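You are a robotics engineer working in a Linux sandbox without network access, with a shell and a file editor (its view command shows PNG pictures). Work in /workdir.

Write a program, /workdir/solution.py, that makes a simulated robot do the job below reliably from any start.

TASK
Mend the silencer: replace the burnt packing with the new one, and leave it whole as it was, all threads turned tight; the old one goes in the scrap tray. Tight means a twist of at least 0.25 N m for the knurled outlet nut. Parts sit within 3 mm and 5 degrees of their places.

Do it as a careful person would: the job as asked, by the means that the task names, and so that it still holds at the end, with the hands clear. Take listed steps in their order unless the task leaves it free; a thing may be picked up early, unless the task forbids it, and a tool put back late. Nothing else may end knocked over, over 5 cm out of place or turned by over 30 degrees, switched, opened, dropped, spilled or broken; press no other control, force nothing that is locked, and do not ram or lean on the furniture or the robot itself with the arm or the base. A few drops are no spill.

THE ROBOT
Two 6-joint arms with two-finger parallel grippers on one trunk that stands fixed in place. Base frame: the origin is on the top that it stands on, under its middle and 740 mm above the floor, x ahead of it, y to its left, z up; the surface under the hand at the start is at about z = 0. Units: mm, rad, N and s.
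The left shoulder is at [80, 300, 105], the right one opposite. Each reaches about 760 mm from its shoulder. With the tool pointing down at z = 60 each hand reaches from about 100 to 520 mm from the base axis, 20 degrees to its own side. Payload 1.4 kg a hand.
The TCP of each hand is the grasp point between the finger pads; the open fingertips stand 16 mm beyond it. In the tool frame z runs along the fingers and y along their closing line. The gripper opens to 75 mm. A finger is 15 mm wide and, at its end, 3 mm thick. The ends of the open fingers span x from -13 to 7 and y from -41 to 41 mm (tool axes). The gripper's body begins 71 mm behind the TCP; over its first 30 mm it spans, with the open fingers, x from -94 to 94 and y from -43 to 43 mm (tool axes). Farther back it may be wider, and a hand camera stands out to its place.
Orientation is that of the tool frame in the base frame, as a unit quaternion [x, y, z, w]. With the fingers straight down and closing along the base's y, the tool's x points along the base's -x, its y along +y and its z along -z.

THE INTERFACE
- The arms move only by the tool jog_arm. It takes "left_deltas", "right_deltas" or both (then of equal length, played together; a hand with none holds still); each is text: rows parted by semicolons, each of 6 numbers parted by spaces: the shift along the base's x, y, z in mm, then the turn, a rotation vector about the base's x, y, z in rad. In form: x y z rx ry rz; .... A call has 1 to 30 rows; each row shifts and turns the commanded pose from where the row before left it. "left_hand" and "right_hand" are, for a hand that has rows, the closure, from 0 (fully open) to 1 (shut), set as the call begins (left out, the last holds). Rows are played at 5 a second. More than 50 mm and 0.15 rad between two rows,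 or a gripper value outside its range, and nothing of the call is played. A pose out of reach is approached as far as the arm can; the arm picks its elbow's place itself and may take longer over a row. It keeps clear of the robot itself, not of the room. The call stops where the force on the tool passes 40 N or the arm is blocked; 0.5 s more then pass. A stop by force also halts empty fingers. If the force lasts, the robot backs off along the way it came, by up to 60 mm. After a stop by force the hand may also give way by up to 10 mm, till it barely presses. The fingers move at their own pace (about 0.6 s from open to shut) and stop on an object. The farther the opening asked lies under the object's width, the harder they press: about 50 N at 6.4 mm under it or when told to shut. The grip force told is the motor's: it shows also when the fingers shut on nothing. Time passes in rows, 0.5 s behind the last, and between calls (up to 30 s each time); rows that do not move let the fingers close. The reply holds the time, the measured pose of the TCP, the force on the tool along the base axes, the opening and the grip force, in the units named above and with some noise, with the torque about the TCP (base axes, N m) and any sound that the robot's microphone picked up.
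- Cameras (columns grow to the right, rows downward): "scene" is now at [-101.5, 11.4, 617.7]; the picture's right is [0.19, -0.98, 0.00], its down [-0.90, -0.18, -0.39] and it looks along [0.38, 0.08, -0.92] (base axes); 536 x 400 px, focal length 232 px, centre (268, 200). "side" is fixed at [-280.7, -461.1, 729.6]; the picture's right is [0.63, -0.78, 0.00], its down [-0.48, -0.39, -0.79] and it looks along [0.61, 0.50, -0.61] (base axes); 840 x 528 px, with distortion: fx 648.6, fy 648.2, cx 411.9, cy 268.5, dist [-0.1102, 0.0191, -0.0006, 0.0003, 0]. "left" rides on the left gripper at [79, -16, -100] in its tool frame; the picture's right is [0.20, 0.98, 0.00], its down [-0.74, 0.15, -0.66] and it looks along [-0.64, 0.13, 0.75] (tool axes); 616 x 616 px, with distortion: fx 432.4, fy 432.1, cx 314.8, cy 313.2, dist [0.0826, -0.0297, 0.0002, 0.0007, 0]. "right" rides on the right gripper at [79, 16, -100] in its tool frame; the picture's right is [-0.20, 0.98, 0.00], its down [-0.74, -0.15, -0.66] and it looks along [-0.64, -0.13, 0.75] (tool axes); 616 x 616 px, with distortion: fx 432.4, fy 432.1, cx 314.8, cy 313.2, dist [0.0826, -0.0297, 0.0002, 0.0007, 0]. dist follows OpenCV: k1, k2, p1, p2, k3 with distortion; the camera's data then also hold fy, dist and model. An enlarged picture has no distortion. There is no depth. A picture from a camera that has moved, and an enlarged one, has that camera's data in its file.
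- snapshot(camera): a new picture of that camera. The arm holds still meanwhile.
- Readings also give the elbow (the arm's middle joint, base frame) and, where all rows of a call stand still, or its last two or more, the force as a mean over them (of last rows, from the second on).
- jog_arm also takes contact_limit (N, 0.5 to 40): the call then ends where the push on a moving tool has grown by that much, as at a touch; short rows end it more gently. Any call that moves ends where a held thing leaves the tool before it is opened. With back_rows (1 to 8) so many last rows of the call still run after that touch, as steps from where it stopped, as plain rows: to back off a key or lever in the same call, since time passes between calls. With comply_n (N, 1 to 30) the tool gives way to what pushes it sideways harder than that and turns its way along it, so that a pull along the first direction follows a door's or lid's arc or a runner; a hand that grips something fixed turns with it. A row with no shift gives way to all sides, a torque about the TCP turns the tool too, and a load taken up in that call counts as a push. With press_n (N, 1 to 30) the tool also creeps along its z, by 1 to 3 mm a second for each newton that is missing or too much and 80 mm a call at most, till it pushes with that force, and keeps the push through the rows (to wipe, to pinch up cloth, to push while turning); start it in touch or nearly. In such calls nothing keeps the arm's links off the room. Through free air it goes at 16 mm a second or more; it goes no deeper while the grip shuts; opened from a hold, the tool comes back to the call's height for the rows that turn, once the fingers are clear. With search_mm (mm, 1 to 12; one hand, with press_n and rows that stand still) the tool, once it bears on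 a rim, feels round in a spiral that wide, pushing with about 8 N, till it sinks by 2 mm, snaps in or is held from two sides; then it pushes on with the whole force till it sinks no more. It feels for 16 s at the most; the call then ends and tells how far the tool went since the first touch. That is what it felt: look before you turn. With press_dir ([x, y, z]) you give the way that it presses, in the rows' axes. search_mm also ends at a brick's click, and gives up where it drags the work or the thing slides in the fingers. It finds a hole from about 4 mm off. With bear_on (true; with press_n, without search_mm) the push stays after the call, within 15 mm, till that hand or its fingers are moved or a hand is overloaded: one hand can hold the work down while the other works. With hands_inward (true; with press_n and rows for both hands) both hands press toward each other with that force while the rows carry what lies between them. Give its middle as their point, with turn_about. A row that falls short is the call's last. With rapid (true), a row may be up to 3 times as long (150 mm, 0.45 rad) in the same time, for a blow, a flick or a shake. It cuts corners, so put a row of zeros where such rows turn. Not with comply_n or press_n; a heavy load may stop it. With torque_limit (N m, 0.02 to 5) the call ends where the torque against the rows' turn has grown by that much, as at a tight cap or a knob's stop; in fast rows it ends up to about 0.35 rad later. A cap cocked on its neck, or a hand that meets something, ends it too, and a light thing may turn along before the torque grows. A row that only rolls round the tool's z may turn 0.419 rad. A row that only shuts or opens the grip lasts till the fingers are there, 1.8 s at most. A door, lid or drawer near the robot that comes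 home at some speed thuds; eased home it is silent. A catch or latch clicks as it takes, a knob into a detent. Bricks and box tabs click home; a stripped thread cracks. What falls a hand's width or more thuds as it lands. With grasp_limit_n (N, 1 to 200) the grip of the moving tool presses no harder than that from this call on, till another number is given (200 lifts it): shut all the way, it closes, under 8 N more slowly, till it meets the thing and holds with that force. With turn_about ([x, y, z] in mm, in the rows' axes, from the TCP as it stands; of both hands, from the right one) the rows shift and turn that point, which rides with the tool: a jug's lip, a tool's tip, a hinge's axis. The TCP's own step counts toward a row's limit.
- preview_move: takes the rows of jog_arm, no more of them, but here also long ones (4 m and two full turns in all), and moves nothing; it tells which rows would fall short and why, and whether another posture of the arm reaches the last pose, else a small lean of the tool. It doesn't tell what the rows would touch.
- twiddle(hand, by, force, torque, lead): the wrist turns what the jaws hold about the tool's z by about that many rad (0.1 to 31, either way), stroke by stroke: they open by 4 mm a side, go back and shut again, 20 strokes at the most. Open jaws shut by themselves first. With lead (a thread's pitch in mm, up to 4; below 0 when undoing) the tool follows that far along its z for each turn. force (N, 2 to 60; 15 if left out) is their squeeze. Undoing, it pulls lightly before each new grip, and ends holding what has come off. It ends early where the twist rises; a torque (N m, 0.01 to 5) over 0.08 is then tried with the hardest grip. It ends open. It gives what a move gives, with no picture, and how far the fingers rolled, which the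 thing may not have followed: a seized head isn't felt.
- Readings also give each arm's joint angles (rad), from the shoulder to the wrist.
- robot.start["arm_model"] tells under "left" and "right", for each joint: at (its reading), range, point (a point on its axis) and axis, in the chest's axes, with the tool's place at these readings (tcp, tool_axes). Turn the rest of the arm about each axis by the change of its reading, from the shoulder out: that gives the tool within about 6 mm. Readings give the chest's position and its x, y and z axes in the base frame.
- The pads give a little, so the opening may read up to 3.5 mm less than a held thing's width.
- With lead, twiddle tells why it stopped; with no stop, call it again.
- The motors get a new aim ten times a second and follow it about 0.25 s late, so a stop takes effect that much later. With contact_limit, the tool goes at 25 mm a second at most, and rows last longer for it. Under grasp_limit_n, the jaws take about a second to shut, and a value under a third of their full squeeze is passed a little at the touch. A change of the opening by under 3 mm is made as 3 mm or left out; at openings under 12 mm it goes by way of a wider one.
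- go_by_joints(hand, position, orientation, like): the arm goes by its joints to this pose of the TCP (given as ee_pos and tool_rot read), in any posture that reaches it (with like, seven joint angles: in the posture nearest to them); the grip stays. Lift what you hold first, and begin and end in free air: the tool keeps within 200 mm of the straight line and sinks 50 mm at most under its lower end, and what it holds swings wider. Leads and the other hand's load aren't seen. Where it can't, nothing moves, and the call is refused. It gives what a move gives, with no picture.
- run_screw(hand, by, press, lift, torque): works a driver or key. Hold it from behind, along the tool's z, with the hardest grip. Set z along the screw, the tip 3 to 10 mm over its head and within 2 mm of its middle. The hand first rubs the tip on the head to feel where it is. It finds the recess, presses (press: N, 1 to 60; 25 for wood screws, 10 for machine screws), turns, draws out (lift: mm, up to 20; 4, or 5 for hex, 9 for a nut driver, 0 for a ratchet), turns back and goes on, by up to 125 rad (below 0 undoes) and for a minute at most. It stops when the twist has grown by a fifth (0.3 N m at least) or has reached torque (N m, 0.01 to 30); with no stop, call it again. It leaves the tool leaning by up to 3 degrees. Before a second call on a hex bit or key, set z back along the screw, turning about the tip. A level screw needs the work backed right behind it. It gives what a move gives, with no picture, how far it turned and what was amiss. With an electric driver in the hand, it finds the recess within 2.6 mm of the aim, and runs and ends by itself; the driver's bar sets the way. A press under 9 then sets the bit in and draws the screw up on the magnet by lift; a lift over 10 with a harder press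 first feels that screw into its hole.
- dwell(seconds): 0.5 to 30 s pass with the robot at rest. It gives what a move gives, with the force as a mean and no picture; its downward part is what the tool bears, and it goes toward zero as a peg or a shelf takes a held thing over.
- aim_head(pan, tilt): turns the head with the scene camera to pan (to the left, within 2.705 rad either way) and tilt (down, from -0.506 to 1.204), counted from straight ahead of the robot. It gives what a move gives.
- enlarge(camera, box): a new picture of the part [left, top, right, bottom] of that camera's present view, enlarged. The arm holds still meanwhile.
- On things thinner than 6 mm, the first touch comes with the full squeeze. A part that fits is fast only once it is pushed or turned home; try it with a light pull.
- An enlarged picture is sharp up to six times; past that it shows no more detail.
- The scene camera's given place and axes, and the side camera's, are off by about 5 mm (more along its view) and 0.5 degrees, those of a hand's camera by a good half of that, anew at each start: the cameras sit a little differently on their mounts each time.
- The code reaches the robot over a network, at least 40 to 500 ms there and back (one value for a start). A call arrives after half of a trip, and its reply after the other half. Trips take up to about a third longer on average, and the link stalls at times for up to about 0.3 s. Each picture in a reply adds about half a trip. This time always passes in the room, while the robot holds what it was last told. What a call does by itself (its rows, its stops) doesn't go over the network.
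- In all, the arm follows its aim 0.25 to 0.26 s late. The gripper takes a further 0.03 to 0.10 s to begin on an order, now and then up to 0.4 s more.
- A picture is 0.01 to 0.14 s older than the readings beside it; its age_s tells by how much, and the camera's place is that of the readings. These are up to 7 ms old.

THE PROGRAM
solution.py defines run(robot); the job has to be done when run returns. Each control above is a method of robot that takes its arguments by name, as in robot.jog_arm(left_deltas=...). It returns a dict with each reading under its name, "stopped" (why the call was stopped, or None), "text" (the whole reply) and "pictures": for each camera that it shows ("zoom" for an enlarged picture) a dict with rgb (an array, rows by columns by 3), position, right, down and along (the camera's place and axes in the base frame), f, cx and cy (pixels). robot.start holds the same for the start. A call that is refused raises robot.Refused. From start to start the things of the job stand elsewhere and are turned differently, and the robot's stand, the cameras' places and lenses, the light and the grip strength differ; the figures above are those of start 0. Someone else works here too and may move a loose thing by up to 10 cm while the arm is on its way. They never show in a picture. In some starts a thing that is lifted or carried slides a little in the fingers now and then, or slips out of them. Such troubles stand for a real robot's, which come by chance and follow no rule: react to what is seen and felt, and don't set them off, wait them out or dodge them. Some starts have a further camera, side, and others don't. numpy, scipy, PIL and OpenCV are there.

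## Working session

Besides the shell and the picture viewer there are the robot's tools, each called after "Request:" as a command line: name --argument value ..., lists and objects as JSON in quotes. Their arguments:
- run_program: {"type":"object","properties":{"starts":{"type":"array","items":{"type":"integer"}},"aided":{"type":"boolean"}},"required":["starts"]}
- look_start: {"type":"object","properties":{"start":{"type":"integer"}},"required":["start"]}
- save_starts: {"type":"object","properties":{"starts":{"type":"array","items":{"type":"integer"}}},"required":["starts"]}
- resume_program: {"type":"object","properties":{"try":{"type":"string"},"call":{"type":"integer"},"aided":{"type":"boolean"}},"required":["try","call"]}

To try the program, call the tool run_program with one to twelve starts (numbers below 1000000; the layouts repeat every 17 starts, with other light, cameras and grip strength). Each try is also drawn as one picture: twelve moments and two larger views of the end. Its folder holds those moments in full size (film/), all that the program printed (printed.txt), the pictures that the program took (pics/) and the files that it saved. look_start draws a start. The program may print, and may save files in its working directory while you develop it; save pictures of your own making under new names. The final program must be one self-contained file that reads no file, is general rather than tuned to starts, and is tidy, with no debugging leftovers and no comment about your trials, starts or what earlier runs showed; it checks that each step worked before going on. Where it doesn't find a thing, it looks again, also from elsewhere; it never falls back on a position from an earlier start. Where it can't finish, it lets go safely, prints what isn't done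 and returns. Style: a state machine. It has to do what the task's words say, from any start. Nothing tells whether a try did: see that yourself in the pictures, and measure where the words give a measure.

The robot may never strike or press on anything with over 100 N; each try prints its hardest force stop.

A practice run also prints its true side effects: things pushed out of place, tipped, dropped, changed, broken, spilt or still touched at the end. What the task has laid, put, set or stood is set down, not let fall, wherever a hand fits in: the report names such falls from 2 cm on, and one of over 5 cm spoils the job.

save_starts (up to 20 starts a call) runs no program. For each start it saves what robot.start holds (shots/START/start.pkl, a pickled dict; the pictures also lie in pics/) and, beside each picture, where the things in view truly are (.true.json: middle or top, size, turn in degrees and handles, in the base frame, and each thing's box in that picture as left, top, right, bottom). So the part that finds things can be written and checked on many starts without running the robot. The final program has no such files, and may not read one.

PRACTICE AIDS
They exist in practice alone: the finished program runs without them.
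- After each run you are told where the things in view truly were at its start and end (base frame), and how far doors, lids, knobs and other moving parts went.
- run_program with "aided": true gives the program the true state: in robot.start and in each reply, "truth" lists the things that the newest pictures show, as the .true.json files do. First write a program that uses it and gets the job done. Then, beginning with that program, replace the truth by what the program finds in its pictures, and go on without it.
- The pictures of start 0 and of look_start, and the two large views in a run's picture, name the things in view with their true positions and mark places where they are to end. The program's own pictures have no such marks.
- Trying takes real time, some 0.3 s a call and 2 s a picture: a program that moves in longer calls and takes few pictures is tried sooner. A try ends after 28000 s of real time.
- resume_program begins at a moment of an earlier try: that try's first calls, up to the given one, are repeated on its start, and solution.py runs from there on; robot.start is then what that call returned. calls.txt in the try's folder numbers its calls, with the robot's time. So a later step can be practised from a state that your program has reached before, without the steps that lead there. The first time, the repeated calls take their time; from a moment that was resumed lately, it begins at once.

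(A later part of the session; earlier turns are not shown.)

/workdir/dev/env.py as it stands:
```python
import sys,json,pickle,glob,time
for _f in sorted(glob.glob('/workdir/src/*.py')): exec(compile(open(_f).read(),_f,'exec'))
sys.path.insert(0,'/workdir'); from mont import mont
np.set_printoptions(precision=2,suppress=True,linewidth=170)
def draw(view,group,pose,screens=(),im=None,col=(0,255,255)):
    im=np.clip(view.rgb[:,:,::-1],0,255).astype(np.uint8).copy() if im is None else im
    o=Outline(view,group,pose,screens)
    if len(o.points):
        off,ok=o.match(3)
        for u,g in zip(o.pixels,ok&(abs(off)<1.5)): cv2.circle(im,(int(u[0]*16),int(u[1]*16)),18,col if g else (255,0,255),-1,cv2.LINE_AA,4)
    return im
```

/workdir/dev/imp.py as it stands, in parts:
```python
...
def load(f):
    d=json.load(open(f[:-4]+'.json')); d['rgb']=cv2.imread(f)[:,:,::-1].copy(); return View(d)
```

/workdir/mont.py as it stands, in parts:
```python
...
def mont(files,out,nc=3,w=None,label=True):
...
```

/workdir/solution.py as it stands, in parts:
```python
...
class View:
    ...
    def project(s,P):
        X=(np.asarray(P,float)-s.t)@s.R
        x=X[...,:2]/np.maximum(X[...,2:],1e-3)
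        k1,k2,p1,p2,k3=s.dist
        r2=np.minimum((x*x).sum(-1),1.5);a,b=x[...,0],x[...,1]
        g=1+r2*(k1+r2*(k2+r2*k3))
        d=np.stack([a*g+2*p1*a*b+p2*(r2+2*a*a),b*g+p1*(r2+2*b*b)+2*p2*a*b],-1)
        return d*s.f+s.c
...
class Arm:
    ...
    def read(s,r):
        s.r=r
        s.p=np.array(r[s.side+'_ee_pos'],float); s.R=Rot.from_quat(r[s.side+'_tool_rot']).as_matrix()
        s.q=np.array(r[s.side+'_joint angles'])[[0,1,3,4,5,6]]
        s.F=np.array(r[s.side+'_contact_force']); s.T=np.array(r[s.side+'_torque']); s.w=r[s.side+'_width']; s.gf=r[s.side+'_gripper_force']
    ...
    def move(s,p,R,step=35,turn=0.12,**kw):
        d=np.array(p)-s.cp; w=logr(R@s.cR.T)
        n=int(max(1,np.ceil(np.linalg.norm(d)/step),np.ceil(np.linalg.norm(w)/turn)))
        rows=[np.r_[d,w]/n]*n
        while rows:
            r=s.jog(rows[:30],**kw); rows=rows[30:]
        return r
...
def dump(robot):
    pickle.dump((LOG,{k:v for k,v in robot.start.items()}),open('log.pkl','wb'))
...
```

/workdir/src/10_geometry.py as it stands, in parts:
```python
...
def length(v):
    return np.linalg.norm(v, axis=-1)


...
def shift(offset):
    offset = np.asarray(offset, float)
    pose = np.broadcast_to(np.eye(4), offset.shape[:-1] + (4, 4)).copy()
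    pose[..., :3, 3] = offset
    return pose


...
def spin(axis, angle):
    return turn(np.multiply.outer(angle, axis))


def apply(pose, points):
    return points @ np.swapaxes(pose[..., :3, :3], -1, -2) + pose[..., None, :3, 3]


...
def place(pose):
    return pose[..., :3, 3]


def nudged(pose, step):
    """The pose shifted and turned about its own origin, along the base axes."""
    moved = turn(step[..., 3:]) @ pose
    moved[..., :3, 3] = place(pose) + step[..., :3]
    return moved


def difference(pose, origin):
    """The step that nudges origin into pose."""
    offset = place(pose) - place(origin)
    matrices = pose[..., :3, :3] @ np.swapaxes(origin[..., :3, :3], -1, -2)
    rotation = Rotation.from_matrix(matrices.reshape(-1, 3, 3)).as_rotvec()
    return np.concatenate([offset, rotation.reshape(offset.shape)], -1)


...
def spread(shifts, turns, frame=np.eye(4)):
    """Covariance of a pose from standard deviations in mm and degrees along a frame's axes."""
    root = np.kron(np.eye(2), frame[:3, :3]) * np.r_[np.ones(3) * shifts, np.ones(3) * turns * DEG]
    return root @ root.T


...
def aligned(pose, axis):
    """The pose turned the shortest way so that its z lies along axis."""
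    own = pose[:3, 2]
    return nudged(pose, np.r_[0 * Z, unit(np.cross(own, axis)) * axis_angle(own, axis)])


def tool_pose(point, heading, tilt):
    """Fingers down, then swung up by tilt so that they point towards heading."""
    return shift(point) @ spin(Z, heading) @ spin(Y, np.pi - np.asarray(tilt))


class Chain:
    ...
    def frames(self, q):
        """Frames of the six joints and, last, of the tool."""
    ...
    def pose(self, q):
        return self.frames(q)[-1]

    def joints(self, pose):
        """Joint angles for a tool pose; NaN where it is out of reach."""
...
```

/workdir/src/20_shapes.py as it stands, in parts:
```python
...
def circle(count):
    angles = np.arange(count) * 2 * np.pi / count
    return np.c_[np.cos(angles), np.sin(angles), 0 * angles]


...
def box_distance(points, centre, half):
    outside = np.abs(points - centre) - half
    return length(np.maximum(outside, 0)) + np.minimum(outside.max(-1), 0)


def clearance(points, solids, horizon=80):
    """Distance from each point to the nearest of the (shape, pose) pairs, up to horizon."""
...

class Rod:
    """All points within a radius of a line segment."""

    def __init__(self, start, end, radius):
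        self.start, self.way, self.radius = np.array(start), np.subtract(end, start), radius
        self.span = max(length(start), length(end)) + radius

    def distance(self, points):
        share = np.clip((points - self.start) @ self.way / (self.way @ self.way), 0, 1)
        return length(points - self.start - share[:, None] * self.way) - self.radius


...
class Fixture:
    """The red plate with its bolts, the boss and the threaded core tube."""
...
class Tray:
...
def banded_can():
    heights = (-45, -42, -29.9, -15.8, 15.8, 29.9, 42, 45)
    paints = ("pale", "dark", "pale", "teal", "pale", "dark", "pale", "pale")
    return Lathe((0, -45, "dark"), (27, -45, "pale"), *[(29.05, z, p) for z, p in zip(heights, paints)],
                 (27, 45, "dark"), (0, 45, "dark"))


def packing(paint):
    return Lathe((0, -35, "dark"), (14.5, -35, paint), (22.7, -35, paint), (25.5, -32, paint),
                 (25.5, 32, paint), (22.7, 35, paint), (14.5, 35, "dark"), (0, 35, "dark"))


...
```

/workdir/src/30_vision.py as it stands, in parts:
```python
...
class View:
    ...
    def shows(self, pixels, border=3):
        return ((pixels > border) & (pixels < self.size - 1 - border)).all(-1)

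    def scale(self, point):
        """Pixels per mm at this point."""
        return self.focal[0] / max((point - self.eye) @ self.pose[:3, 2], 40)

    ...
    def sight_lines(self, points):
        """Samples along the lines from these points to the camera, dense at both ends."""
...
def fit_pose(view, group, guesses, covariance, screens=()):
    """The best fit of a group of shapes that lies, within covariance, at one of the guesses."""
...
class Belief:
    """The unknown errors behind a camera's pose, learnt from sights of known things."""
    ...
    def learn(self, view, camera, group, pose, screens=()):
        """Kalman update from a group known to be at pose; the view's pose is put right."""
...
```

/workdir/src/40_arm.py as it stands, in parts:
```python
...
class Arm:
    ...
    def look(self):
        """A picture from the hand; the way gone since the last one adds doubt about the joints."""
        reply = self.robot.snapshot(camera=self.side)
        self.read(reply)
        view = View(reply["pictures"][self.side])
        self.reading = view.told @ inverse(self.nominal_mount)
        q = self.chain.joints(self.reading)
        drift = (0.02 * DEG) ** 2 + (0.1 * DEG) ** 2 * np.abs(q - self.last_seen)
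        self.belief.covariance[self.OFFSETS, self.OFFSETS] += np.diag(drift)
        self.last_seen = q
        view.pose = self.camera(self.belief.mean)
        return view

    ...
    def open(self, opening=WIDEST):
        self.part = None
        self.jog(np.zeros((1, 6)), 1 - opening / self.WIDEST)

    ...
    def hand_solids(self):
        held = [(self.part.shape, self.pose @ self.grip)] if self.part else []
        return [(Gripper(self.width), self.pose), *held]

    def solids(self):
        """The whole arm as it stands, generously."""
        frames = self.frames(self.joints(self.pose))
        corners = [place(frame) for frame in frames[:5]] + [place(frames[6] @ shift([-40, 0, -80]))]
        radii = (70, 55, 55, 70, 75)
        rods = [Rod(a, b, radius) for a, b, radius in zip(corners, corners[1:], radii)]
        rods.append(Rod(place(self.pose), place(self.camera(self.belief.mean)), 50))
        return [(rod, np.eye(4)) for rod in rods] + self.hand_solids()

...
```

View /workdir/view/a.png

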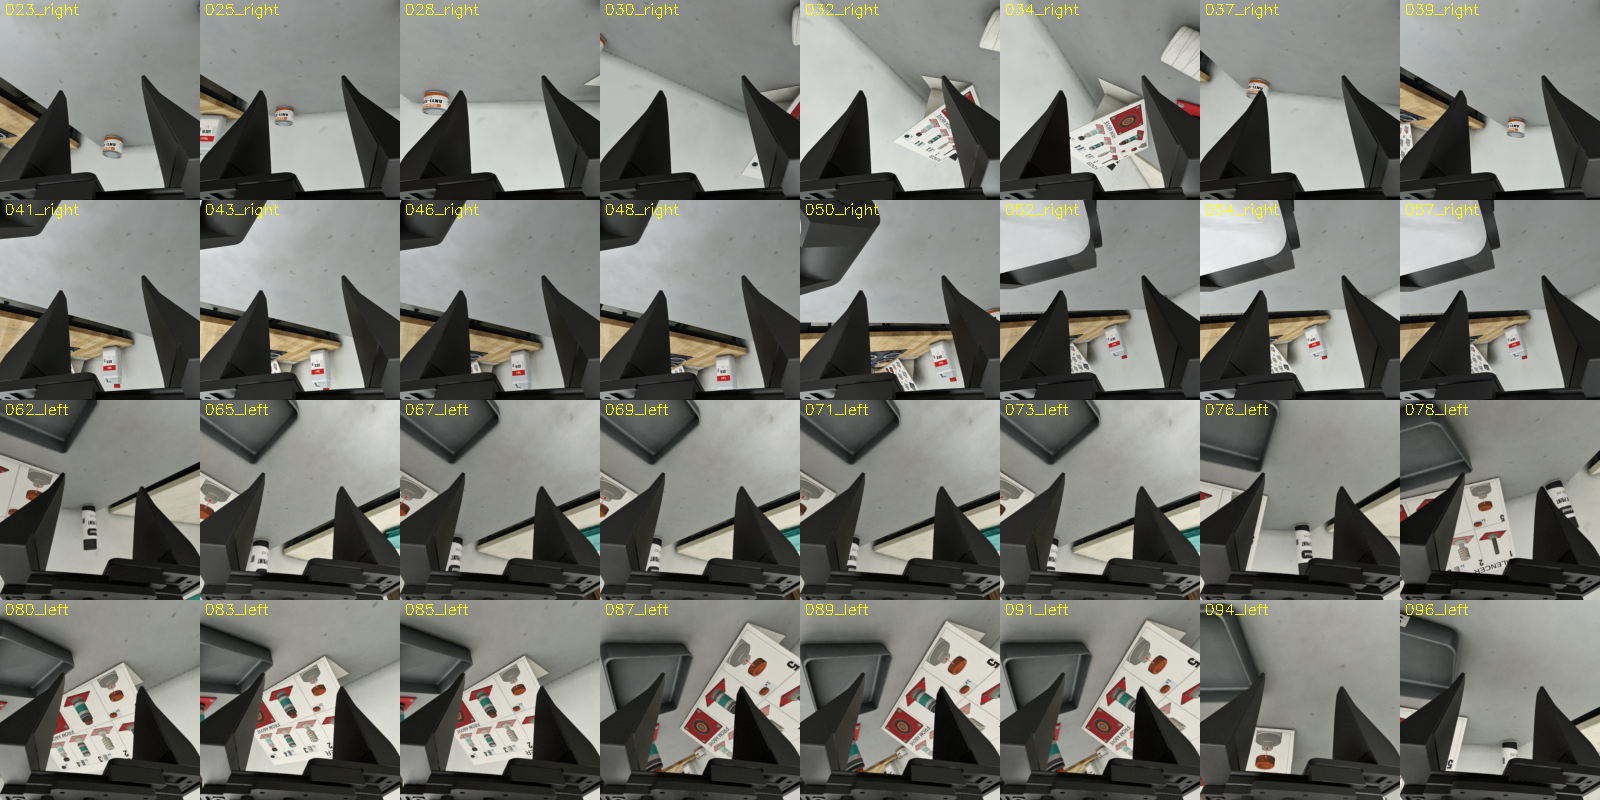

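```bash
cd /workdir && cat > src/50_scene.py <<'E'
# --------------------------------------------------------------------- scene

FIXTURE, TABLE, TRAY, HAND = "fixture", "table", "tray", "hand"
CELL = 4.0
GRID = np.stack(np.meshgrid(np.arange(-120, 761, CELL), np.arange(-700, 701, CELL), 0, indexing="ij"), -1)[:, :, 0]

# Tests for a paint, on red, green and blue as shares of the table's brightness.
HUES = {"red": lambda r, g, b: (r > 2 * g) & (r > 1.8 * b) & (g < 1.3 * b + 0.03) & (r > 0.3),
        "orange": lambda r, g, b: (r > 1.35 * g) & (g > 1.35 * b) & (r > 0.3),
        "teal": lambda r, g, b: (g > 1.5 * r) & (b > 1.3 * r) & (g > 0.2),
        "white": lambda r, g, b: (g > 1.12) & (r > 1.12),
        "brown": lambda r, g, b: (r < 0.65) & (r > 1.15 * b),
        "dark": lambda r, g, b: (r + g + b < 2.0) & (r < 1.15 * b) & (g < 1.3 * r)}


@dataclass(eq=False)
class Part:
    name: str
    shape: Lathe
    hue: str
    seat: float  # height of its middle when it sits on the fixture
    squeeze: float
    where: str = FIXTURE
    pose: np.ndarray = None

    @property
    def group(self):
        return [(self.shape, np.eye(4))]


def blurred(image, mm):
    return cv2.GaussianBlur(image.astype(np.float32), (0, 0), mm / CELL)


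def from_above(view, height):
    """The view's colours on the grid at this height, as shares of the table's brightness."""
    pixels = view.project(GRID + Z * height)
    shown = view.shows(pixels, 0) & ((GRID - view.eye) @ view.pose[:3, 2] > 40)
    colours = view.colours(pixels) * shown[..., None]
    near = shown & (np.abs(GRID[..., 0] - 230) < 200) & (np.abs(GRID[..., 1]) < 400)
    return colours / (np.median(colours[near]) if near.any() else 255)


def bare_table(view):
    """Where the grid shows nothing but the smooth table top."""
    colours = from_above(view, 0)
    shade = np.log(colours + 0.1)
    slope = length(np.concatenate(np.gradient(shade, axis=(0, 1)), -1))
    plain = (slope < 0.06) & (np.abs(shade.mean(-1)) < 0.45) & (np.ptp(shade, axis=-1) < 0.15)
    plain = cv2.morphologyEx(plain.astype(np.uint8), cv2.MORPH_OPEN, np.ones((3, 3)))
    _, labels = cv2.connectedComponents(plain, connectivity=4)
    sizes = np.bincount(labels[GRID[..., 0] < 400], minlength=labels.max() + 1)
    return (sizes[labels] > 600) & (plain > 0)


def covered(view, height, solids, margin):
    """Where these solids stand on the grid, or hide it from the view."""
    points = GRID[::2, ::2] + Z * height
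    shares = np.r_[np.linspace(0, 0.25, 12), np.linspace(0.3, 0.85, 12)][:, None, None, None]
    hidden = clearance(points + (view.eye - points) * shares, solids, margin + 1).min(0) < margin
    return cv2.resize(hidden.astype(np.uint8), GRID.shape[1::-1], interpolation=cv2.INTER_NEAREST) > 0


def likely_places(view, hue, height, radius, solids):
    """Places where a thing of this hue and size may be, the likeliest first."""
    unknown = ~covered(view, height, solids, 3)
    painted = HUES[hue](*np.moveaxis(from_above(view, height), -1, 0)) & unknown
    alone = blurred(bare_table(view) | ~unknown, 1.5 * radius + 15)
    score = blurred(painted, 0.6 * radius) * alone ** 2
    for _ in range(4):
        best = np.unravel_index(score.argmax(), score.shape)
        if score[best] > 0.01:
            yield GRID[best] + Z * height
        score[length(GRID - GRID[best]) < 1.5 * radius + 10] = 0


def painted_share(view, shape, pose, hue, screens):
    """How much of what the view shows of a turned part has the given hue."""
    points = apply(pose, 0.8 * shape.points())
    pixels = view.project(points)
    seen = view.shows(pixels) & (clearance(view.sight_lines(points), screens, 1).min(0) > 0)
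    if not seen.any():
        return 0.0
    around = view.colours(view.project(circle(36) * (shape.span + 12) + place(pose) * (X + Y)))
    return HUES[hue](*(view.colours(pixels[seen])[:, :3] / np.median(around)).T).mean()


class Clutter:
    """Whatever else stands about: a tapering block over each patch that is not bare table."""

    span = np.inf

    def __init__(self, view, solids):
        self.bare = bare_table(view)
        busy = (~self.bare & ~covered(view, 0, solids, 16)).astype(np.uint8)
        busy = cv2.morphologyEx(busy, cv2.MORPH_OPEN, np.ones((5, 5)))
        outside, inside = (cv2.distanceTransform(mask, cv2.DIST_L2, 5) for mask in (1 - busy, busy))
        self.field = np.minimum(outside - inside, 1000) * CELL

    def distance(self, points):
        cells = np.clip(np.rint((points - GRID[0, 0])[:, :2] / CELL).astype(int), 0, np.array(self.field.shape) - 1)
        beside = self.field[cells[:, 0], cells[:, 1]] + 0.2 * np.maximum(points[:, 2] - 40, 0)
        return np.maximum(beside, points[:, 2] - 290)


class Table:
    span = np.inf

    @staticmethod
    def distance(points):
        return points[:, 2]


class Head:
    """The camera on the mast."""

    def __init__(self, robot):
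        self.robot, self.wide = robot, None
        self.belief = Belief(np.zeros(6), [4, 4, 7, *[0.45 * DEG] * 3])

    def camera(self, errors):
        return self.wide.told @ nudged(np.eye(4), errors)

    def look(self):
        self.wide = View(self.robot.snapshot(camera="scene")["pictures"]["scene"])
        self.wide.pose = self.camera(self.belief.mean)
        return self.wide

    def zoom(self, point, radius):
        half = radius * self.wide.scale(point)
        middle = np.clip(self.wide.project(point), half, self.wide.size - half)
        box = [int(v) for v in (*(middle - half), *(middle + half))]
        view = View(self.robot.enlarge(camera="scene", box=box)["pictures"]["zoom"])
        view.pose = self.camera(self.belief.mean)
        return view


class Scene:
    """Where everything is, as last seen."""

    MAST = [(Rod(-20 * Z, 40 * Z, 55), np.eye(4)), (Rod(80 * Z, [-190, 0, 480], 45), np.eye(4))]

    def __init__(self, robot, arms):
        self.head, self.arms = Head(robot), arms
        self.nut = Part("nut", NUT, "orange", 124.4, 25)
        self.can = Part("can", banded_can(), "teal", 59, 30)
        self.cap = Part("end cap", CAP, "dark", 106, 20)
        self.old = Part("burnt packing", packing("dark"), "brown", 59, 15)
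        self.new = Part("new packing", packing("pale"), "white", 59, 15, TABLE)
        self.parts = [self.nut, self.can, self.cap, self.old, self.new]
        self.fixture = self.tray = self.clutter = None

    def seat(self, part):
        return self.fixture @ shift(Z * part.seat)

    def things(self, but=()):
        """The known things that lie or stand somewhere."""
        found = [(Fixture(), self.fixture), (Tray(), self.tray)]
        found += [(part.shape, part.pose) for part in self.parts if part.where != HAND and part not in but]
        return [(shape, pose) for shape, pose in found if pose is not None]

    def screens(self, but=()):
        """Everything known that may stand in a picture's way."""
        return self.things(but) + self.MAST + [solid for arm in self.arms for solid in arm.solids()]

    def obstacles(self, but=()):
        feet = [(Rod(0 * Z, 130 * Z, 60), shift(arm.chain.foot)) for arm in self.arms]
        clutter = [(self.clutter, np.eye(4))] if self.clutter else []
        return [(Table, np.eye(4)), *self.things(but), *self.MAST, *feet, *clutter]

    def find_fixture(self, view):
        """The silencer as it is at first; from here on it is what all else is measured from."""
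        parts = [self.can, self.cap, self.nut]
        group = [(Fixture(), np.eye(4))] + [(part.shape, shift(Z * part.seat)) for part in parts]
        for point in likely_places(view, "red", 5, 55, self.screens()):
            close = self.head.zoom(point + 50 * Z, 125)
            guesses = shift(point * (X + Y)) @ spin(Z, np.arange(8) * np.pi / 8)
            fit = fit_pose(close, group, guesses, spread([15, 15, 7], [0.6, 0.6, 12]))
            if fit.score > 0.6:
                sight = place(fit.pose) - close.eye
                self.fixture = aligned(shift(-0.7 * sight * fit.pose[2, 3] / sight[2]) @ fit.pose, Z)
                self.fixture[2, 3] = 0
                self.head.belief.learn(close, self.head.camera, group, self.fixture)
                view.pose = self.head.camera(self.head.belief.mean)
                for part in (*parts, self.old):
                    part.pose = self.seat(part)
                return True
        return False

    def find_tray(self, view):
        self.tray = None
        for point in likely_places(view, "dark", 18, 65, self.screens()):
            close = self.head.zoom(point, 135)
            guesses = shift(point * (X + Y)) @ spin(Z, np.arange(8) * np.pi / 8)
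            fit = fit_pose(close, [(Tray(), np.eye(4))], guesses, spread([15, 15, 0.3], [0.1, 0.1, 12]), self.screens())
            if fit.score > 0.6 and fit.count > 30:
                self.tray = fit.pose
                return True
        return False

    def find_part(self, part, view):
        shape, screens = part.shape, self.screens([part])
        for point in likely_places(view, part.hue, shape.radius, shape.radius, screens):
            close = self.head.zoom(point, 75)
            flat = point * (X + Y)
            guesses = [*shift(flat + Z * shape.radius) @ spin(Z, np.arange(6) * np.pi / 6) @ spin(Y, np.pi / 2),
                       shift(flat - Z * shape.bottom)]
            fit = fit_pose(close, part.group, guesses, spread([10, 10, 1], [1, 1, 15]), screens)
            if fit.score > 0.5 and painted_share(close, shape, fit.pose, part.hue, screens) > 0.2:
                part.pose = fit.pose
                return True
        return False


E
cat > build.sh <<'E'
#!/bin/bash
# ./build.sh [dev files] -> solution.py
cd /workdir; cat src/*.py "$@" > solution.py; python3 -c "compile(open('solution.py').read(),'s','exec')" && wc -l solution.py
E
chmod +x build.sh
cat > dev/s1.py <<'E'
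import pickle,time
def run(robot):
    arms=[Arm(robot,s) for s in ('left','right')]
    log={'start':dict(robot.start),'replies':[]}
    for name in ('snapshot','enlarge'):
        def wrap(f):
            def g(**k):
                r=f(**k); log['replies'].append((k,r)); return r
            return g
        setattr(robot,name,wrap(getattr(robot,name)))
    robot.aim_head(pan=0.0,tilt=1.0)
    for a in arms:
        sg=np.sign(a.chain.foot[1])
        home=shift(a.chain.foot)@spin(Z,sg*1.1)@tool_pose([220,0,230],0,0.45)
        q=np.linspace(a.joints(a.pose),a.joints(home),30)
        a.move(a.frames(q)[-1]); a.look()
        print(a.side,np.round(a.belief.mean[15:18],1),np.round(difference(a.pose,home)*[1,1,1,57,57,57],1))
    S=Scene(robot,arms); t=time.process_time()
    v=S.head.look()
    print(S.find_fixture(v),S.find_tray(v),S.find_part(S.new,v),time.process_time()-t)
    for p in (S.fixture,S.tray,S.new.pose):
        if p is not None: print(np.round(place(p),1),np.round(p[:3,0],2),np.round(p[:3,2],2))
    pickle.dump(log,open('log.pkl','wb'))
E
./build.sh dev/s1.py
```

```text
1013 solution.py
```

Request:
run_program --starts '[3,10,11,15]' --aided true

```text
start 3: the program crashed; ended at 6 s after 3 calls; force stops 0; side effects: none; picture: runs/009_start3/film.png
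truly, at the start (base frame, mm): new packing middle [275.0, -351.0, 25.0], turned 140.0 degrees; silencer can middle [240.0, -100.0, 59.0], turned -90.0 degrees; silencer end cap middle [240.0, -100.0, 106.0], turned -90.0 degrees; knurled outlet nut middle [240.0, -100.0, 124.0], turned -90.0 degrees; scrap tray top [250.0, 160.0, 4.0], turned -90.0 degrees; scrap tray middle [250.0, 160.0, 18.0], turned -90.0 degrees; leaflet middle [490.0, 77.0, 133.0], turned -98.0 degrees; spray can middle [660.0, 500.0, 105.0], turned -114.0 degrees
truly, at the end (base frame, mm): new packing middle [275.0, -351.0, 25.0], turned 140.0 degrees; silencer can middle [240.0, -100.0, 59.0], turned -90.0 degrees; silencer end cap middle [240.0, -100.0, 106.0], turned -90.0 degrees; knurled outlet nut middle [240.0, -100.0, 124.0], turned -90.0 degrees; scrap tray top [250.0, 160.0, 4.0], turned -90.0 degrees; leaflet middle [490.0, 77.0, 133.0], turned -98.0 degrees; scrap tray middle [250.0, 160.0, 18.0], turned -90.0 degrees
Traceback (most recent call last):
  File "solution.py", line 1006, in run
    a.move(a.frames(q)[-1]); a.look()
                             ~~~~~~^^
  File "solution.py", line 689, in look
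    self.read(reply)
    ~~~~~~~~~^^^^^^^
  File "solution.py", line 646, in read
    self.reading = shift(reply[self.side + "_ee_pos"])
                         ~~~~~^^^^^^^^^^^^^^^^^^^^^^^
KeyError: 'left_ee_pos'

start 10: the program crashed; ended at 5 s after 3 calls; force stops 0; side effects: none; picture: runs/009_start10/film.png
truly, at the start (base frame, mm): new packing middle [215.0, 27.0, 25.0], turned -2.0 degrees; silencer can middle [290.0, 0.0, 59.0], turned -90.0 degrees; silencer end cap middle [290.0, 0.0, 106.0], turned -90.0 degrees; knurled outlet nut middle [290.0, 0.0, 124.0], turned -90.0 degrees; scrap tray top [300.0, 260.0, 4.0], turned -90.0 degrees; scrap tray middle [300.0, 260.0, 18.0], turned -90.0 degrees; leaflet middle [592.0, 109.0, 133.0], turned -78.0 degrees; anti-seize tin middle [710.0, -580.0, 35.0], turned -67.0 degrees; spray can middle [710.0, 600.0, 105.0], turned -114.0 degrees
truly, at the end (base frame, mm): new packing middle [215.0, 27.0, 25.0], turned -2.0 degrees; silencer can middle [290.0, 0.0, 59.0], turned -90.0 degrees; silencer end cap middle [290.0, 0.0, 106.0], turned -90.0 degrees; knurled outlet nut middle [290.0, 0.0, 124.0], turned -90.0 degrees; scrap tray top [300.0, 260.0, 4.0], turned -90.0 degrees; scrap tray middle [300.0, 260.0, 18.0], turned -90.0 degrees; anti-seize tin middle [710.0, -580.0, 35.0], turned -67.0 degrees; leaflet middle [592.0, 109.0, 133.0], turned -78.0 degrees
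Traceback (most recent call last):
  File "solution.py", line 1006, in run
    a.move(a.frames(q)[-1]); a.look()
                             ~~~~~~^^
  File "solution.py", line 689, in look
    self.read(reply)
    ~~~~~~~~~^^^^^^^
  File "solution.py", line 646, in read
    self.reading = shift(reply[self.side + "_ee_pos"])
                         ~~~~~^^^^^^^^^^^^^^^^^^^^^^^
KeyError: 'left_ee_pos'

start 11: the program crashed; ended at 6 s after 3 calls; force stops 0; side effects: none; picture: runs/009_start11/film.png
truly, at the start (base frame, mm): new packing middle [31.0, -109.0, 25.0], turned 69.0 degrees; silencer can middle [240.0, 0.0, 59.0], turned -90.0 degrees; silencer end cap middle [240.0, 0.0, 106.0], turned -90.0 degrees; knurled outlet nut middle [240.0, 0.0, 124.0], turned -90.0 degrees; scrap tray top [250.0, 260.0, 4.0], turned -90.0 degrees; leaflet middle [571.0, 217.0, 133.0], turned -99.0 degrees; scrap tray middle [250.0, 260.0, 18.0], turned -90.0 degrees; anti-seize tin middle [660.0, -580.0, 35.0], turned -67.0 degrees; spray can middle [660.0, 600.0, 105.0], turned -114.0 degrees
truly, at the end (base frame, mm): new packing middle [31.0, -109.0, 25.0], turned 69.0 degrees; silencer can middle [240.0, 0.0, 59.0], turned -90.0 degrees; silencer end cap middle [240.0, 0.0, 106.0], turned -90.0 degrees; knurled outlet nut middle [240.0, 0.0, 124.0], turned -90.0 degrees; scrap tray top [250.0, 260.0, 4.0], turned -90.0 degrees; scrap tray middle [250.0, 260.0, 18.0], turned -90.0 degrees; anti-seize tin middle [660.0, -580.0, 35.0], turned -67.0 degrees
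Traceback (most recent call last):
  File "solution.py", line 1006, in run
    a.move(a.frames(q)[-1]); a.look()
                             ~~~~~~^^
  File "solution.py", line 689, in look
    self.read(reply)
    ~~~~~~~~~^^^^^^^
  File "solution.py", line 646, in read
    self.reading = shift(reply[self.side + "_ee_pos"])
                         ~~~~~^^^^^^^^^^^^^^^^^^^^^^^
KeyError: 'left_ee_pos'

start 15: the program crashed; ended at 5 s after 3 calls; force stops 0; side effects: none; picture: runs/009_start15/film.png
truly, at the start (base frame, mm): new packing middle [410.0, -169.0, 25.0], turned -64.0 degrees; silencer can middle [290.0, -50.0, 59.0], turned -90.0 degrees; silencer end cap middle [290.0, -50.0, 106.0], turned -90.0 degrees; knurled outlet nut middle [290.0, -50.0, 124.0], turned -90.0 degrees; scrap tray top [300.0, 210.0, 4.0], turned -90.0 degrees; leaflet middle [549.0, 301.0, 133.0], turned -88.0 degrees; scrap tray middle [300.0, 210.0, 18.0], turned -90.0 degrees; spray can middle [710.0, 550.0, 105.0], turned -114.0 degrees
truly, at the end (base frame, mm): new packing middle [410.0, -169.0, 25.0], turned -64.0 degrees; silencer can middle [290.0, -50.0, 59.0], turned -90.0 degrees; silencer end cap middle [290.0, -50.0, 106.0], turned -90.0 degrees; knurled outlet nut middle [290.0, -50.0, 124.0], turned -90.0 degrees; scrap tray top [300.0, 210.0, 4.0], turned -90.0 degrees; scrap tray middle [300.0, 210.0, 18.0], turned -90.0 degrees
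Traceback (most recent call last):
  File "solution.py", line 1006, in run
    a.move(a.frames(q)[-1]); a.look()
                             ~~~~~~^^
  File "solution.py", line 689, in look
    self.read(reply)
    ~~~~~~~~~^^^^^^^
  File "solution.py", line 646, in read
    self.reading = shift(reply[self.side + "_ee_pos"])
                         ~~~~~^^^^^^^^^^^^^^^^^^^^^^^
KeyError: 'left_ee_pos'
```

```bash
cd /workdir && python3 - <<'E'
s=open('src/40_arm.py').read()
s=s.replace('''        reply = self.robot.snapshot(camera=self.side)
        self.read(reply)
        view = View(reply["pictures"][self.side])
''','''        view = View(self.robot.snapshot(camera=self.side)["pictures"][self.side])
''')
open('src/40_arm.py','w').write(s)
E
./build.sh dev/s1.py
```

```text
1011 solution.py
```

Request:
run_program --starts '[10,11]' --aided true

```text
start 10: the program ran to its end; ended at 16 s after 12 calls; force stops 0; side effects: none; picture: runs/010_start10/film.png
truly, at the start (base frame, mm): new packing middle [215.0, 27.0, 25.0], turned -2.0 degrees; silencer can middle [290.0, 0.0, 59.0], turned -90.0 degrees; silencer end cap middle [290.0, 0.0, 106.0], turned -90.0 degrees; knurled outlet nut middle [290.0, 0.0, 124.0], turned -90.0 degrees; scrap tray top [300.0, 260.0, 4.0], turned -90.0 degrees; scrap tray middle [300.0, 260.0, 18.0], turned -90.0 degrees; leaflet middle [592.0, 109.0, 133.0], turned -78.0 degrees; anti-seize tin middle [710.0, -580.0, 35.0], turned -67.0 degrees; spray can middle [710.0, 600.0, 105.0], turned -114.0 degrees
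truly, at the end (base frame, mm): new packing middle [215.0, 27.0, 25.0], turned -2.0 degrees; silencer can middle [290.0, 0.0, 59.0], turned -90.0 degrees; silencer end cap middle [290.0, 0.0, 106.0], turned -90.0 degrees; knurled outlet nut middle [290.0, 0.0, 124.0], turned -90.0 degrees; scrap tray top [300.0, 260.0, 4.0], turned -90.0 degrees; scrap tray middle [300.0, 260.0, 18.0], turned -90.0 degrees
left [-0.2  0.1  2.8] [ 0.7  1.3 -0.1 -0.   0.   0. ]
right [-4.  -1.9  2. ] [ 0.9  0.4 -0.   0.2  0.1  0.1]
True True False 5.590622627
[299.1   0.9   0. ] [1.   0.01 0.  ] [-0.  0.  1.]
[ 3.087e+02  2.613e+02 -1.000e-01] [ 1.    0.01 -0.  ] [0. 0. 1.]

start 11: the program ran to its end; ended at 17 s after 12 calls; force stops 0; side effects: none; picture: runs/010_start11/film.png
truly, at the start (base frame, mm): new packing middle [31.0, -109.0, 25.0], turned 69.0 degrees; silencer can middle [240.0, 0.0, 59.0], turned -90.0 degrees; silencer end cap middle [240.0, 0.0, 106.0], turned -90.0 degrees; knurled outlet nut middle [240.0, 0.0, 124.0], turned -90.0 degrees; scrap tray top [250.0, 260.0, 4.0], turned -90.0 degrees; leaflet middle [571.0, 217.0, 133.0], turned -99.0 degrees; scrap tray middle [250.0, 260.0, 18.0], turned -90.0 degrees; anti-seize tin middle [660.0, -580.0, 35.0], turned -67.0 degrees; spray can middle [660.0, 600.0, 105.0], turned -114.0 degrees
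truly, at the end (base frame, mm): new packing middle [31.0, -109.0, 25.0], turned 69.0 degrees; silencer can middle [240.0, 0.0, 59.0], turned -90.0 degrees; silencer end cap middle [240.0, 0.0, 106.0], turned -90.0 degrees; knurled outlet nut middle [240.0, 0.0, 124.0], turned -90.0 degrees; scrap tray top [250.0, 260.0, 4.0], turned -90.0 degrees; scrap tray middle [250.0, 260.0, 18.0], turned -90.0 degrees
left [ 1.6  2.2 -2.4] [ 0.2  1.1  0.2 -0.2 -0.2 -0.1]
right [ 2.8 -1.6 -1. ] [ 0.8 -0.4  0.3  0.2  0.   0. ]
True True False 5.517726844
[242.3  -3.8   0. ] [ 1. -0.  0.] [-0.  0.  1.]
[250.3 256.9  -0. ] [ 1. -0.  0.] [-0.  0.  1.]
```

```bash
cd /workdir && cat > /tmp/t4.py <<'E'
exec(open('/workdir/dev/env.py').read())
ims=[]
for run in sys.argv[1:]:
    log=pickle.load(open(f'runs/{run}/log.pkl','rb'))
    class FR: pass
    r=FR();r.start=log['start'];it=iter(log['replies'])
    def nxt(**k):
        kk,rep=next(it);print(k,kk);return rep
    r.snapshot=r.enlarge=nxt
    arms=[Arm(r,s) for s in ('left','right')]
    for a in arms:a.look()
    S=Scene(r,arms);v=S.head.look()
    _fp=fit_pose
    def fp(view,group,guesses,cov,screens=()):
        f=_fp(view,group,guesses,cov,screens);print('  fit',place(f.pose),f.pose[:3,2],'%.2f'%f.score,f.count,view.size,view.focal)
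        ims.append(draw(view,group,f.pose,screens))
        if isinstance(group[0][0],Lathe): print('  share',painted_share(view,group[0][0],f.pose,'white',screens))
        return f
    fit_pose=fp
    S.find_fixture(v);S.find_tray(v)
    try:S.find_part(S.new,v)
    except StopIteration: pass
    fit_pose=_fp
    c=Clutter(v,S.screens())
    im=np.clip(from_above(v,0)[...,::-1]*150,0,255).astype(np.uint8);im[c.field<0,2]=255;im[c.bare,1]+=40
    ims.append(im[::-1,::-1].copy())
mont([cv2.resize(i,(400,400)) for i in ims],'view/a.png',5,400)
E
python3 /tmp/t4.py 010_start10 010_start11
```

```text
{'camera': 'left'} {'camera': 'left'}
{'camera': 'right'} {'camera': 'right'}
{'camera': 'scene'} {'camera': 'scene'}
{'camera': 'scene', 'box': [239, 155, 323, 239]} {'camera': 'scene', 'box': [239, 155, 323, 239]}
  fit [297.71   0.85   3.12] [-0.  0.  1.] 0.84 337 [536 400] [1096.7 1096.7]
  fit [297.76   0.85   2.98] [-0.  0.  1.] 0.84 337 [536 400] [1096.7 1096.7]
{'camera': 'scene', 'box': [128, 158, 214, 245]} {'camera': 'scene', 'box': [128, 158, 214, 245]}
  fit [308.66 261.33  -0.11] [0. 0. 1.] 0.97 64 [536 400] [1058.9 1058.9]
{'camera': 'scene', 'box': [208, 250, 267, 310]} {'camera': 'scene', 'box': [208, 250, 267, 310]}
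  fit [55.7  75.03 25.5 ] [-0.5   0.87  0.  ] 0.03 78 [536 400] [1535.4 1535.4]
  share 0.0
{'camera': 'scene', 'box': [274, 252, 334, 311]} {'camera': 'scene', 'box': [274, 252, 334, 311]}
  fit [ 52.39 -80.12  25.49] [0.06 1.   0.  ] 0.01 71 [536 400] [1561.4 1561.4]
  share 0.0
{'camera': 'scene', 'box': [223, 237, 281, 294]} {'camera': 'scene', 'box': [223, 237, 281, 294]}
  fit [90.41 40.82 25.5 ] [0.83 0.56 0.  ] 0.04 74 [536 400] [1616.2 1616.2]
  share 0.0
{'camera': 'scene', 'box': [196, 273, 259, 335]} {'camera': 'scene', 'box': [196, 273, 259, 335]}
  fit [-24.26  93.67  25.48] [-0.01  1.   -0.  ] 0.28 78 [536 400] [1485.8 1485.8]
  share 0.18181818181818182
{'camera': 'left'} {'camera': 'left'}
{'camera': 'right'} {'camera': 'right'}
{'camera': 'scene'} {'camera': 'scene'}
{'camera': 'scene', 'box': [231, 167, 334, 271]} {'camera': 'scene', 'box': [231, 167, 334, 271]}
  fit [237.17  -3.72  13.9 ] [-0.  0.  1.] 0.86 334 [536 400] [1038.5 1038.5]
  fit [237.23  -3.72  13.8 ] [-0.  0.  1.] 0.86 333 [536 400] [1038.5 1038.5]
{'camera': 'scene', 'box': [96, 165, 204, 272]} {'camera': 'scene', 'box': [96, 165, 204, 272]}
  fit [250.28 256.87  -0.03] [-0.  0.  1.] 0.91 64 [536 400] [1009.4 1009.4]
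{'camera': 'scene', 'box': [184, 275, 257, 348]} {'camera': 'scene', 'box': [184, 275, 257, 348]}
  fit [33.46 86.06 25.51] [0.72 0.69 0.  ] 0.01 67 [536 400] [1479.5 1479.5]
  share 0.0
{'camera': 'scene', 'box': [439, 291, 515, 366]} {'camera': 'scene', 'box': [439, 291, 515, 366]}
  fit [  -8.  -416.    25.5] [ 1. -0.  0.] 0.00 64 [536 400] [1440. 1440.]
  share 0.0
{'camera': 'scene', 'box': [201, 256, 271, 326]} {'camera': 'scene', 'box': [201, 256, 271, 326]}
  fit [62.55 68.21 35.  ] [-0.  0.  1.] 0.03 114 [536 400] [1542.9 1542.9]
  share 0.0
{'camera': 'scene', 'box': [176, 299, 253, 376]} {'camera': 'scene', 'box': [176, 299, 253, 376]}
  fit [-24.  104.   25.5] [1. 0. 0.] 0.00 78 [536 400] [1402.6 1402.6]
  share 0.0
```

View /workdir/view/a.png

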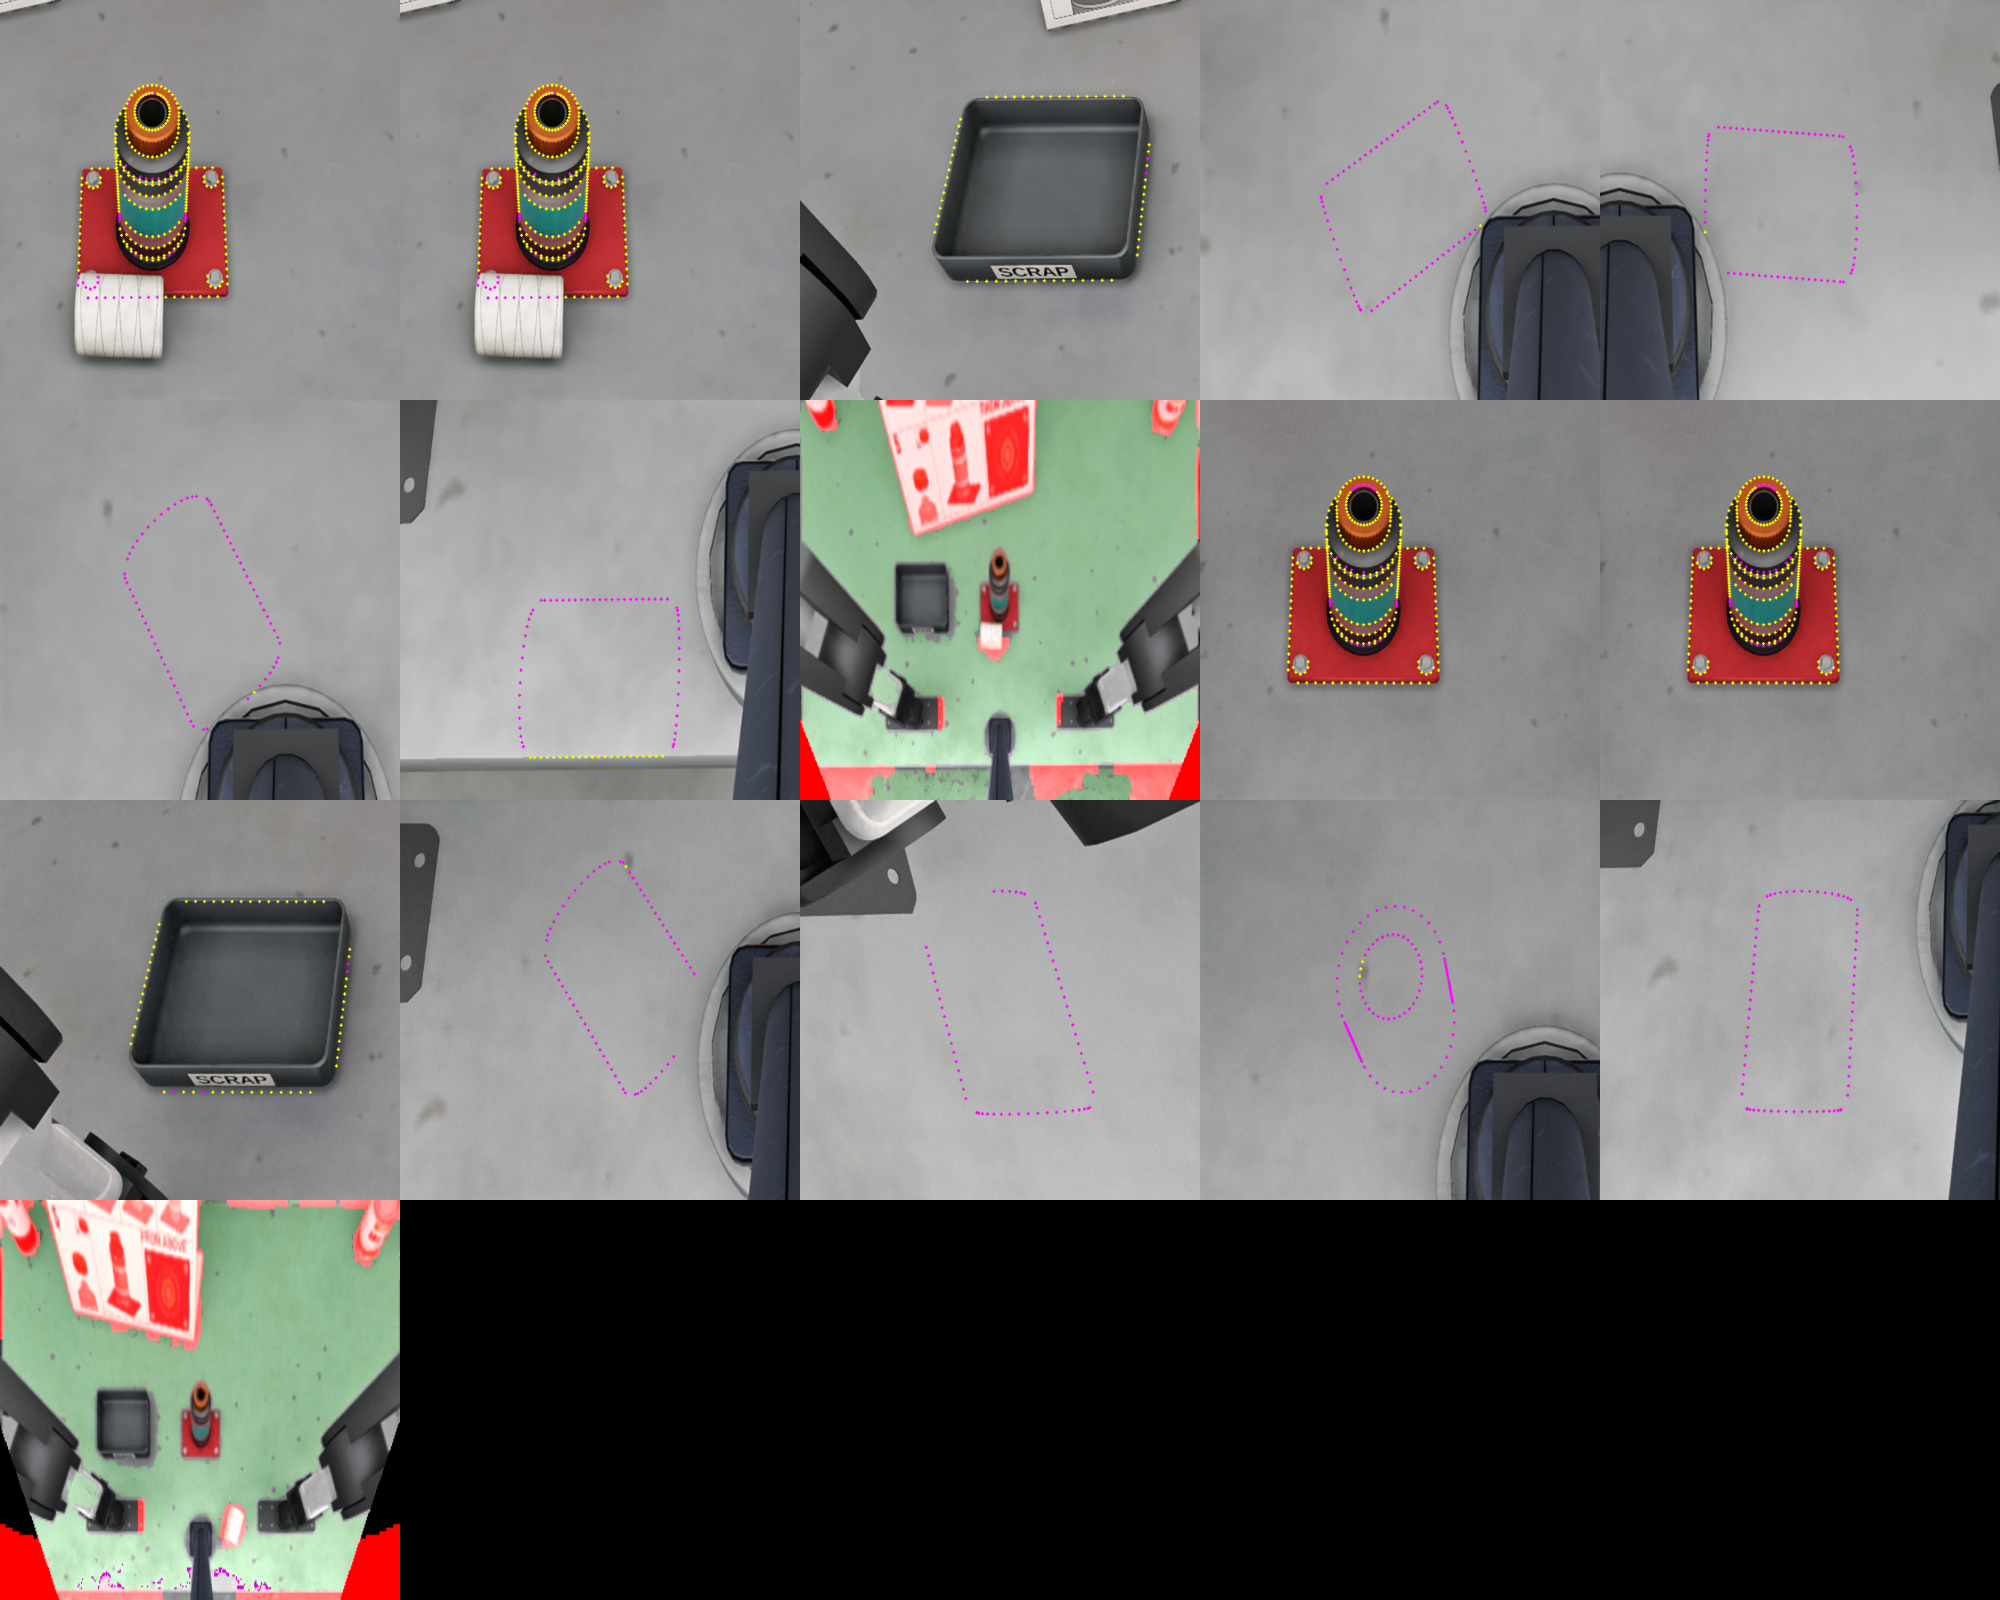

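```bash
cd /workdir && python3 - <<'E'
s=open('src/50_scene.py').read()
old=s[s.index("def from_above("):s.index("def covered(")]
new='''def from_above(view, height):
    """The view on the grid at this height: colours as shares of the table's, and where it is bare."""
    pixels = view.project(GRID + Z * height)
    shown = view.shows(pixels, 0) & ((GRID - view.eye) @ view.pose[:3, 2] > 40)
    colours = view.colours(pixels) * shown[..., None]
    near = shown & (np.abs(GRID[..., 0] - 230) < 200) & (np.abs(GRID[..., 1]) < 400)
    colours /= np.median(colours[near]) + 1 if near.any() else 255
    shade = np.log(colours + 0.1)
    slope = length(np.concatenate(np.gradient(shade, axis=(0, 1)), -1))
    plain = (slope < 0.06) & (np.abs(shade.mean(-1)) < 0.55) & (np.ptp(shade, axis=-1) < 0.15)
    plain = cv2.morphologyEx(plain.astype(np.uint8), cv2.MORPH_OPEN, np.ones((3, 3)))
    _, labels = cv2.connectedComponents(plain, connectivity=4)
    sizes = np.bincount(labels[GRID[..., 0] < 400], minlength=labels.max() + 1)
    bare = (sizes[labels] > 600) & (plain > 0)
    light = (blurred(colours * bare[..., None], 40) + 0.01) / (blurred(bare, 40)[..., None] + 0.01)
    return colours / light, bare


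'''
s=s.replace(old,new)
s=s.replace('''    painted = HUES[hue](*np.moveaxis(from_above(view, height), -1, 0)) & unknown
    alone = blurred(bare_table(view) | ~unknown, 1.5 * radius + 15)
''','''    colours, bare = from_above(view, height)
    painted = HUES[hue](*np.moveaxis(colours, -1, 0)) & unknown
    alone = blurred(bare | ~unknown, 1.5 * radius + 15)
''')
s=s.replace("self.bare = bare_table(view)","_, self.bare = from_above(view, 0)")
s=s.replace('''"white": lambda r, g, b: (g > 1.12) & (r > 1.12)''','''"white": lambda r, g, b: (g > 1.1) & (r > 1.1)''')
s=s.replace('''        feet = [(Rod(0 * Z, 130 * Z, 60), shift(arm.chain.foot)) for arm in self.arms]
''','''        feet = [solid for arm in self.arms for solid in arm.foot_solids()]
''')
open('src/50_scene.py','w').write(s)
s=open('src/40_arm.py').read()
s=s.replace('''    def solids(self):
''','''    def foot_solids(self):
        foot = shift(self.chain.foot + self.belief.mean[self.FOOT])
        return [(Rod(0 * Z, 110 * Z, 58), foot), (Box(38, 102, 12), foot)]

    def solids(self):
''').replace("for rod in rods] + self.hand_solids()","for rod in rods] + self.foot_solids() + self.hand_solids()")
open('src/40_arm.py','w').write(s)
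s=open('src/20_shapes.py').read()
s=s.replace('''class Rod:''','''class Box:
    def __init__(self, *half):
        self.half, self.span = np.array(half), length(half)

    def distance(self, points):
        return box_distance(points, 0, self.half)


class Rod:''')
open('src/20_shapes.py','w').write(s)
E
sed -i 's/from_above(v,0)\[/from_above(v,0)[0][/' /tmp/t4.py; python3 /tmp/t4.py 010_start10 010_start11 | grep box
```

```text
{'camera': 'scene', 'box': [239, 155, 323, 239]} {'camera': 'scene', 'box': [239, 155, 323, 239]}
{'camera': 'scene', 'box': [124, 157, 211, 243]} {'camera': 'scene', 'box': [128, 158, 214, 245]}
{'camera': 'scene', 'box': [178, 287, 243, 351]} {'camera': 'scene', 'box': [208, 250, 267, 310]}
{'camera': 'scene', 'box': [95, 289, 160, 353]} {'camera': 'scene', 'box': [274, 252, 334, 311]}
{'camera': 'scene', 'box': [199, 290, 264, 355]} {'camera': 'scene', 'box': [223, 237, 281, 294]}
{'camera': 'scene', 'box': [421, 94, 457, 131]} {'camera': 'scene', 'box': [196, 273, 259, 335]}
{'camera': 'scene', 'box': [231, 167, 334, 271]} {'camera': 'scene', 'box': [231, 167, 334, 271]}
{'camera': 'scene', 'box': [95, 164, 202, 271]} {'camera': 'scene', 'box': [96, 165, 204, 272]}
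{'camera': 'scene', 'box': [352, 67, 395, 110]} {'camera': 'scene', 'box': [184, 275, 257, 348]}
{'camera': 'scene', 'box': [367, 67, 410, 110]} {'camera': 'scene', 'box': [439, 291, 515, 366]}
{'camera': 'scene', 'box': [337, 67, 380, 110]} {'camera': 'scene', 'box': [201, 256, 271, 326]}
{'camera': 'scene', 'box': [310, 67, 353, 110]} {'camera': 'scene', 'box': [176, 299, 253, 376]}
```

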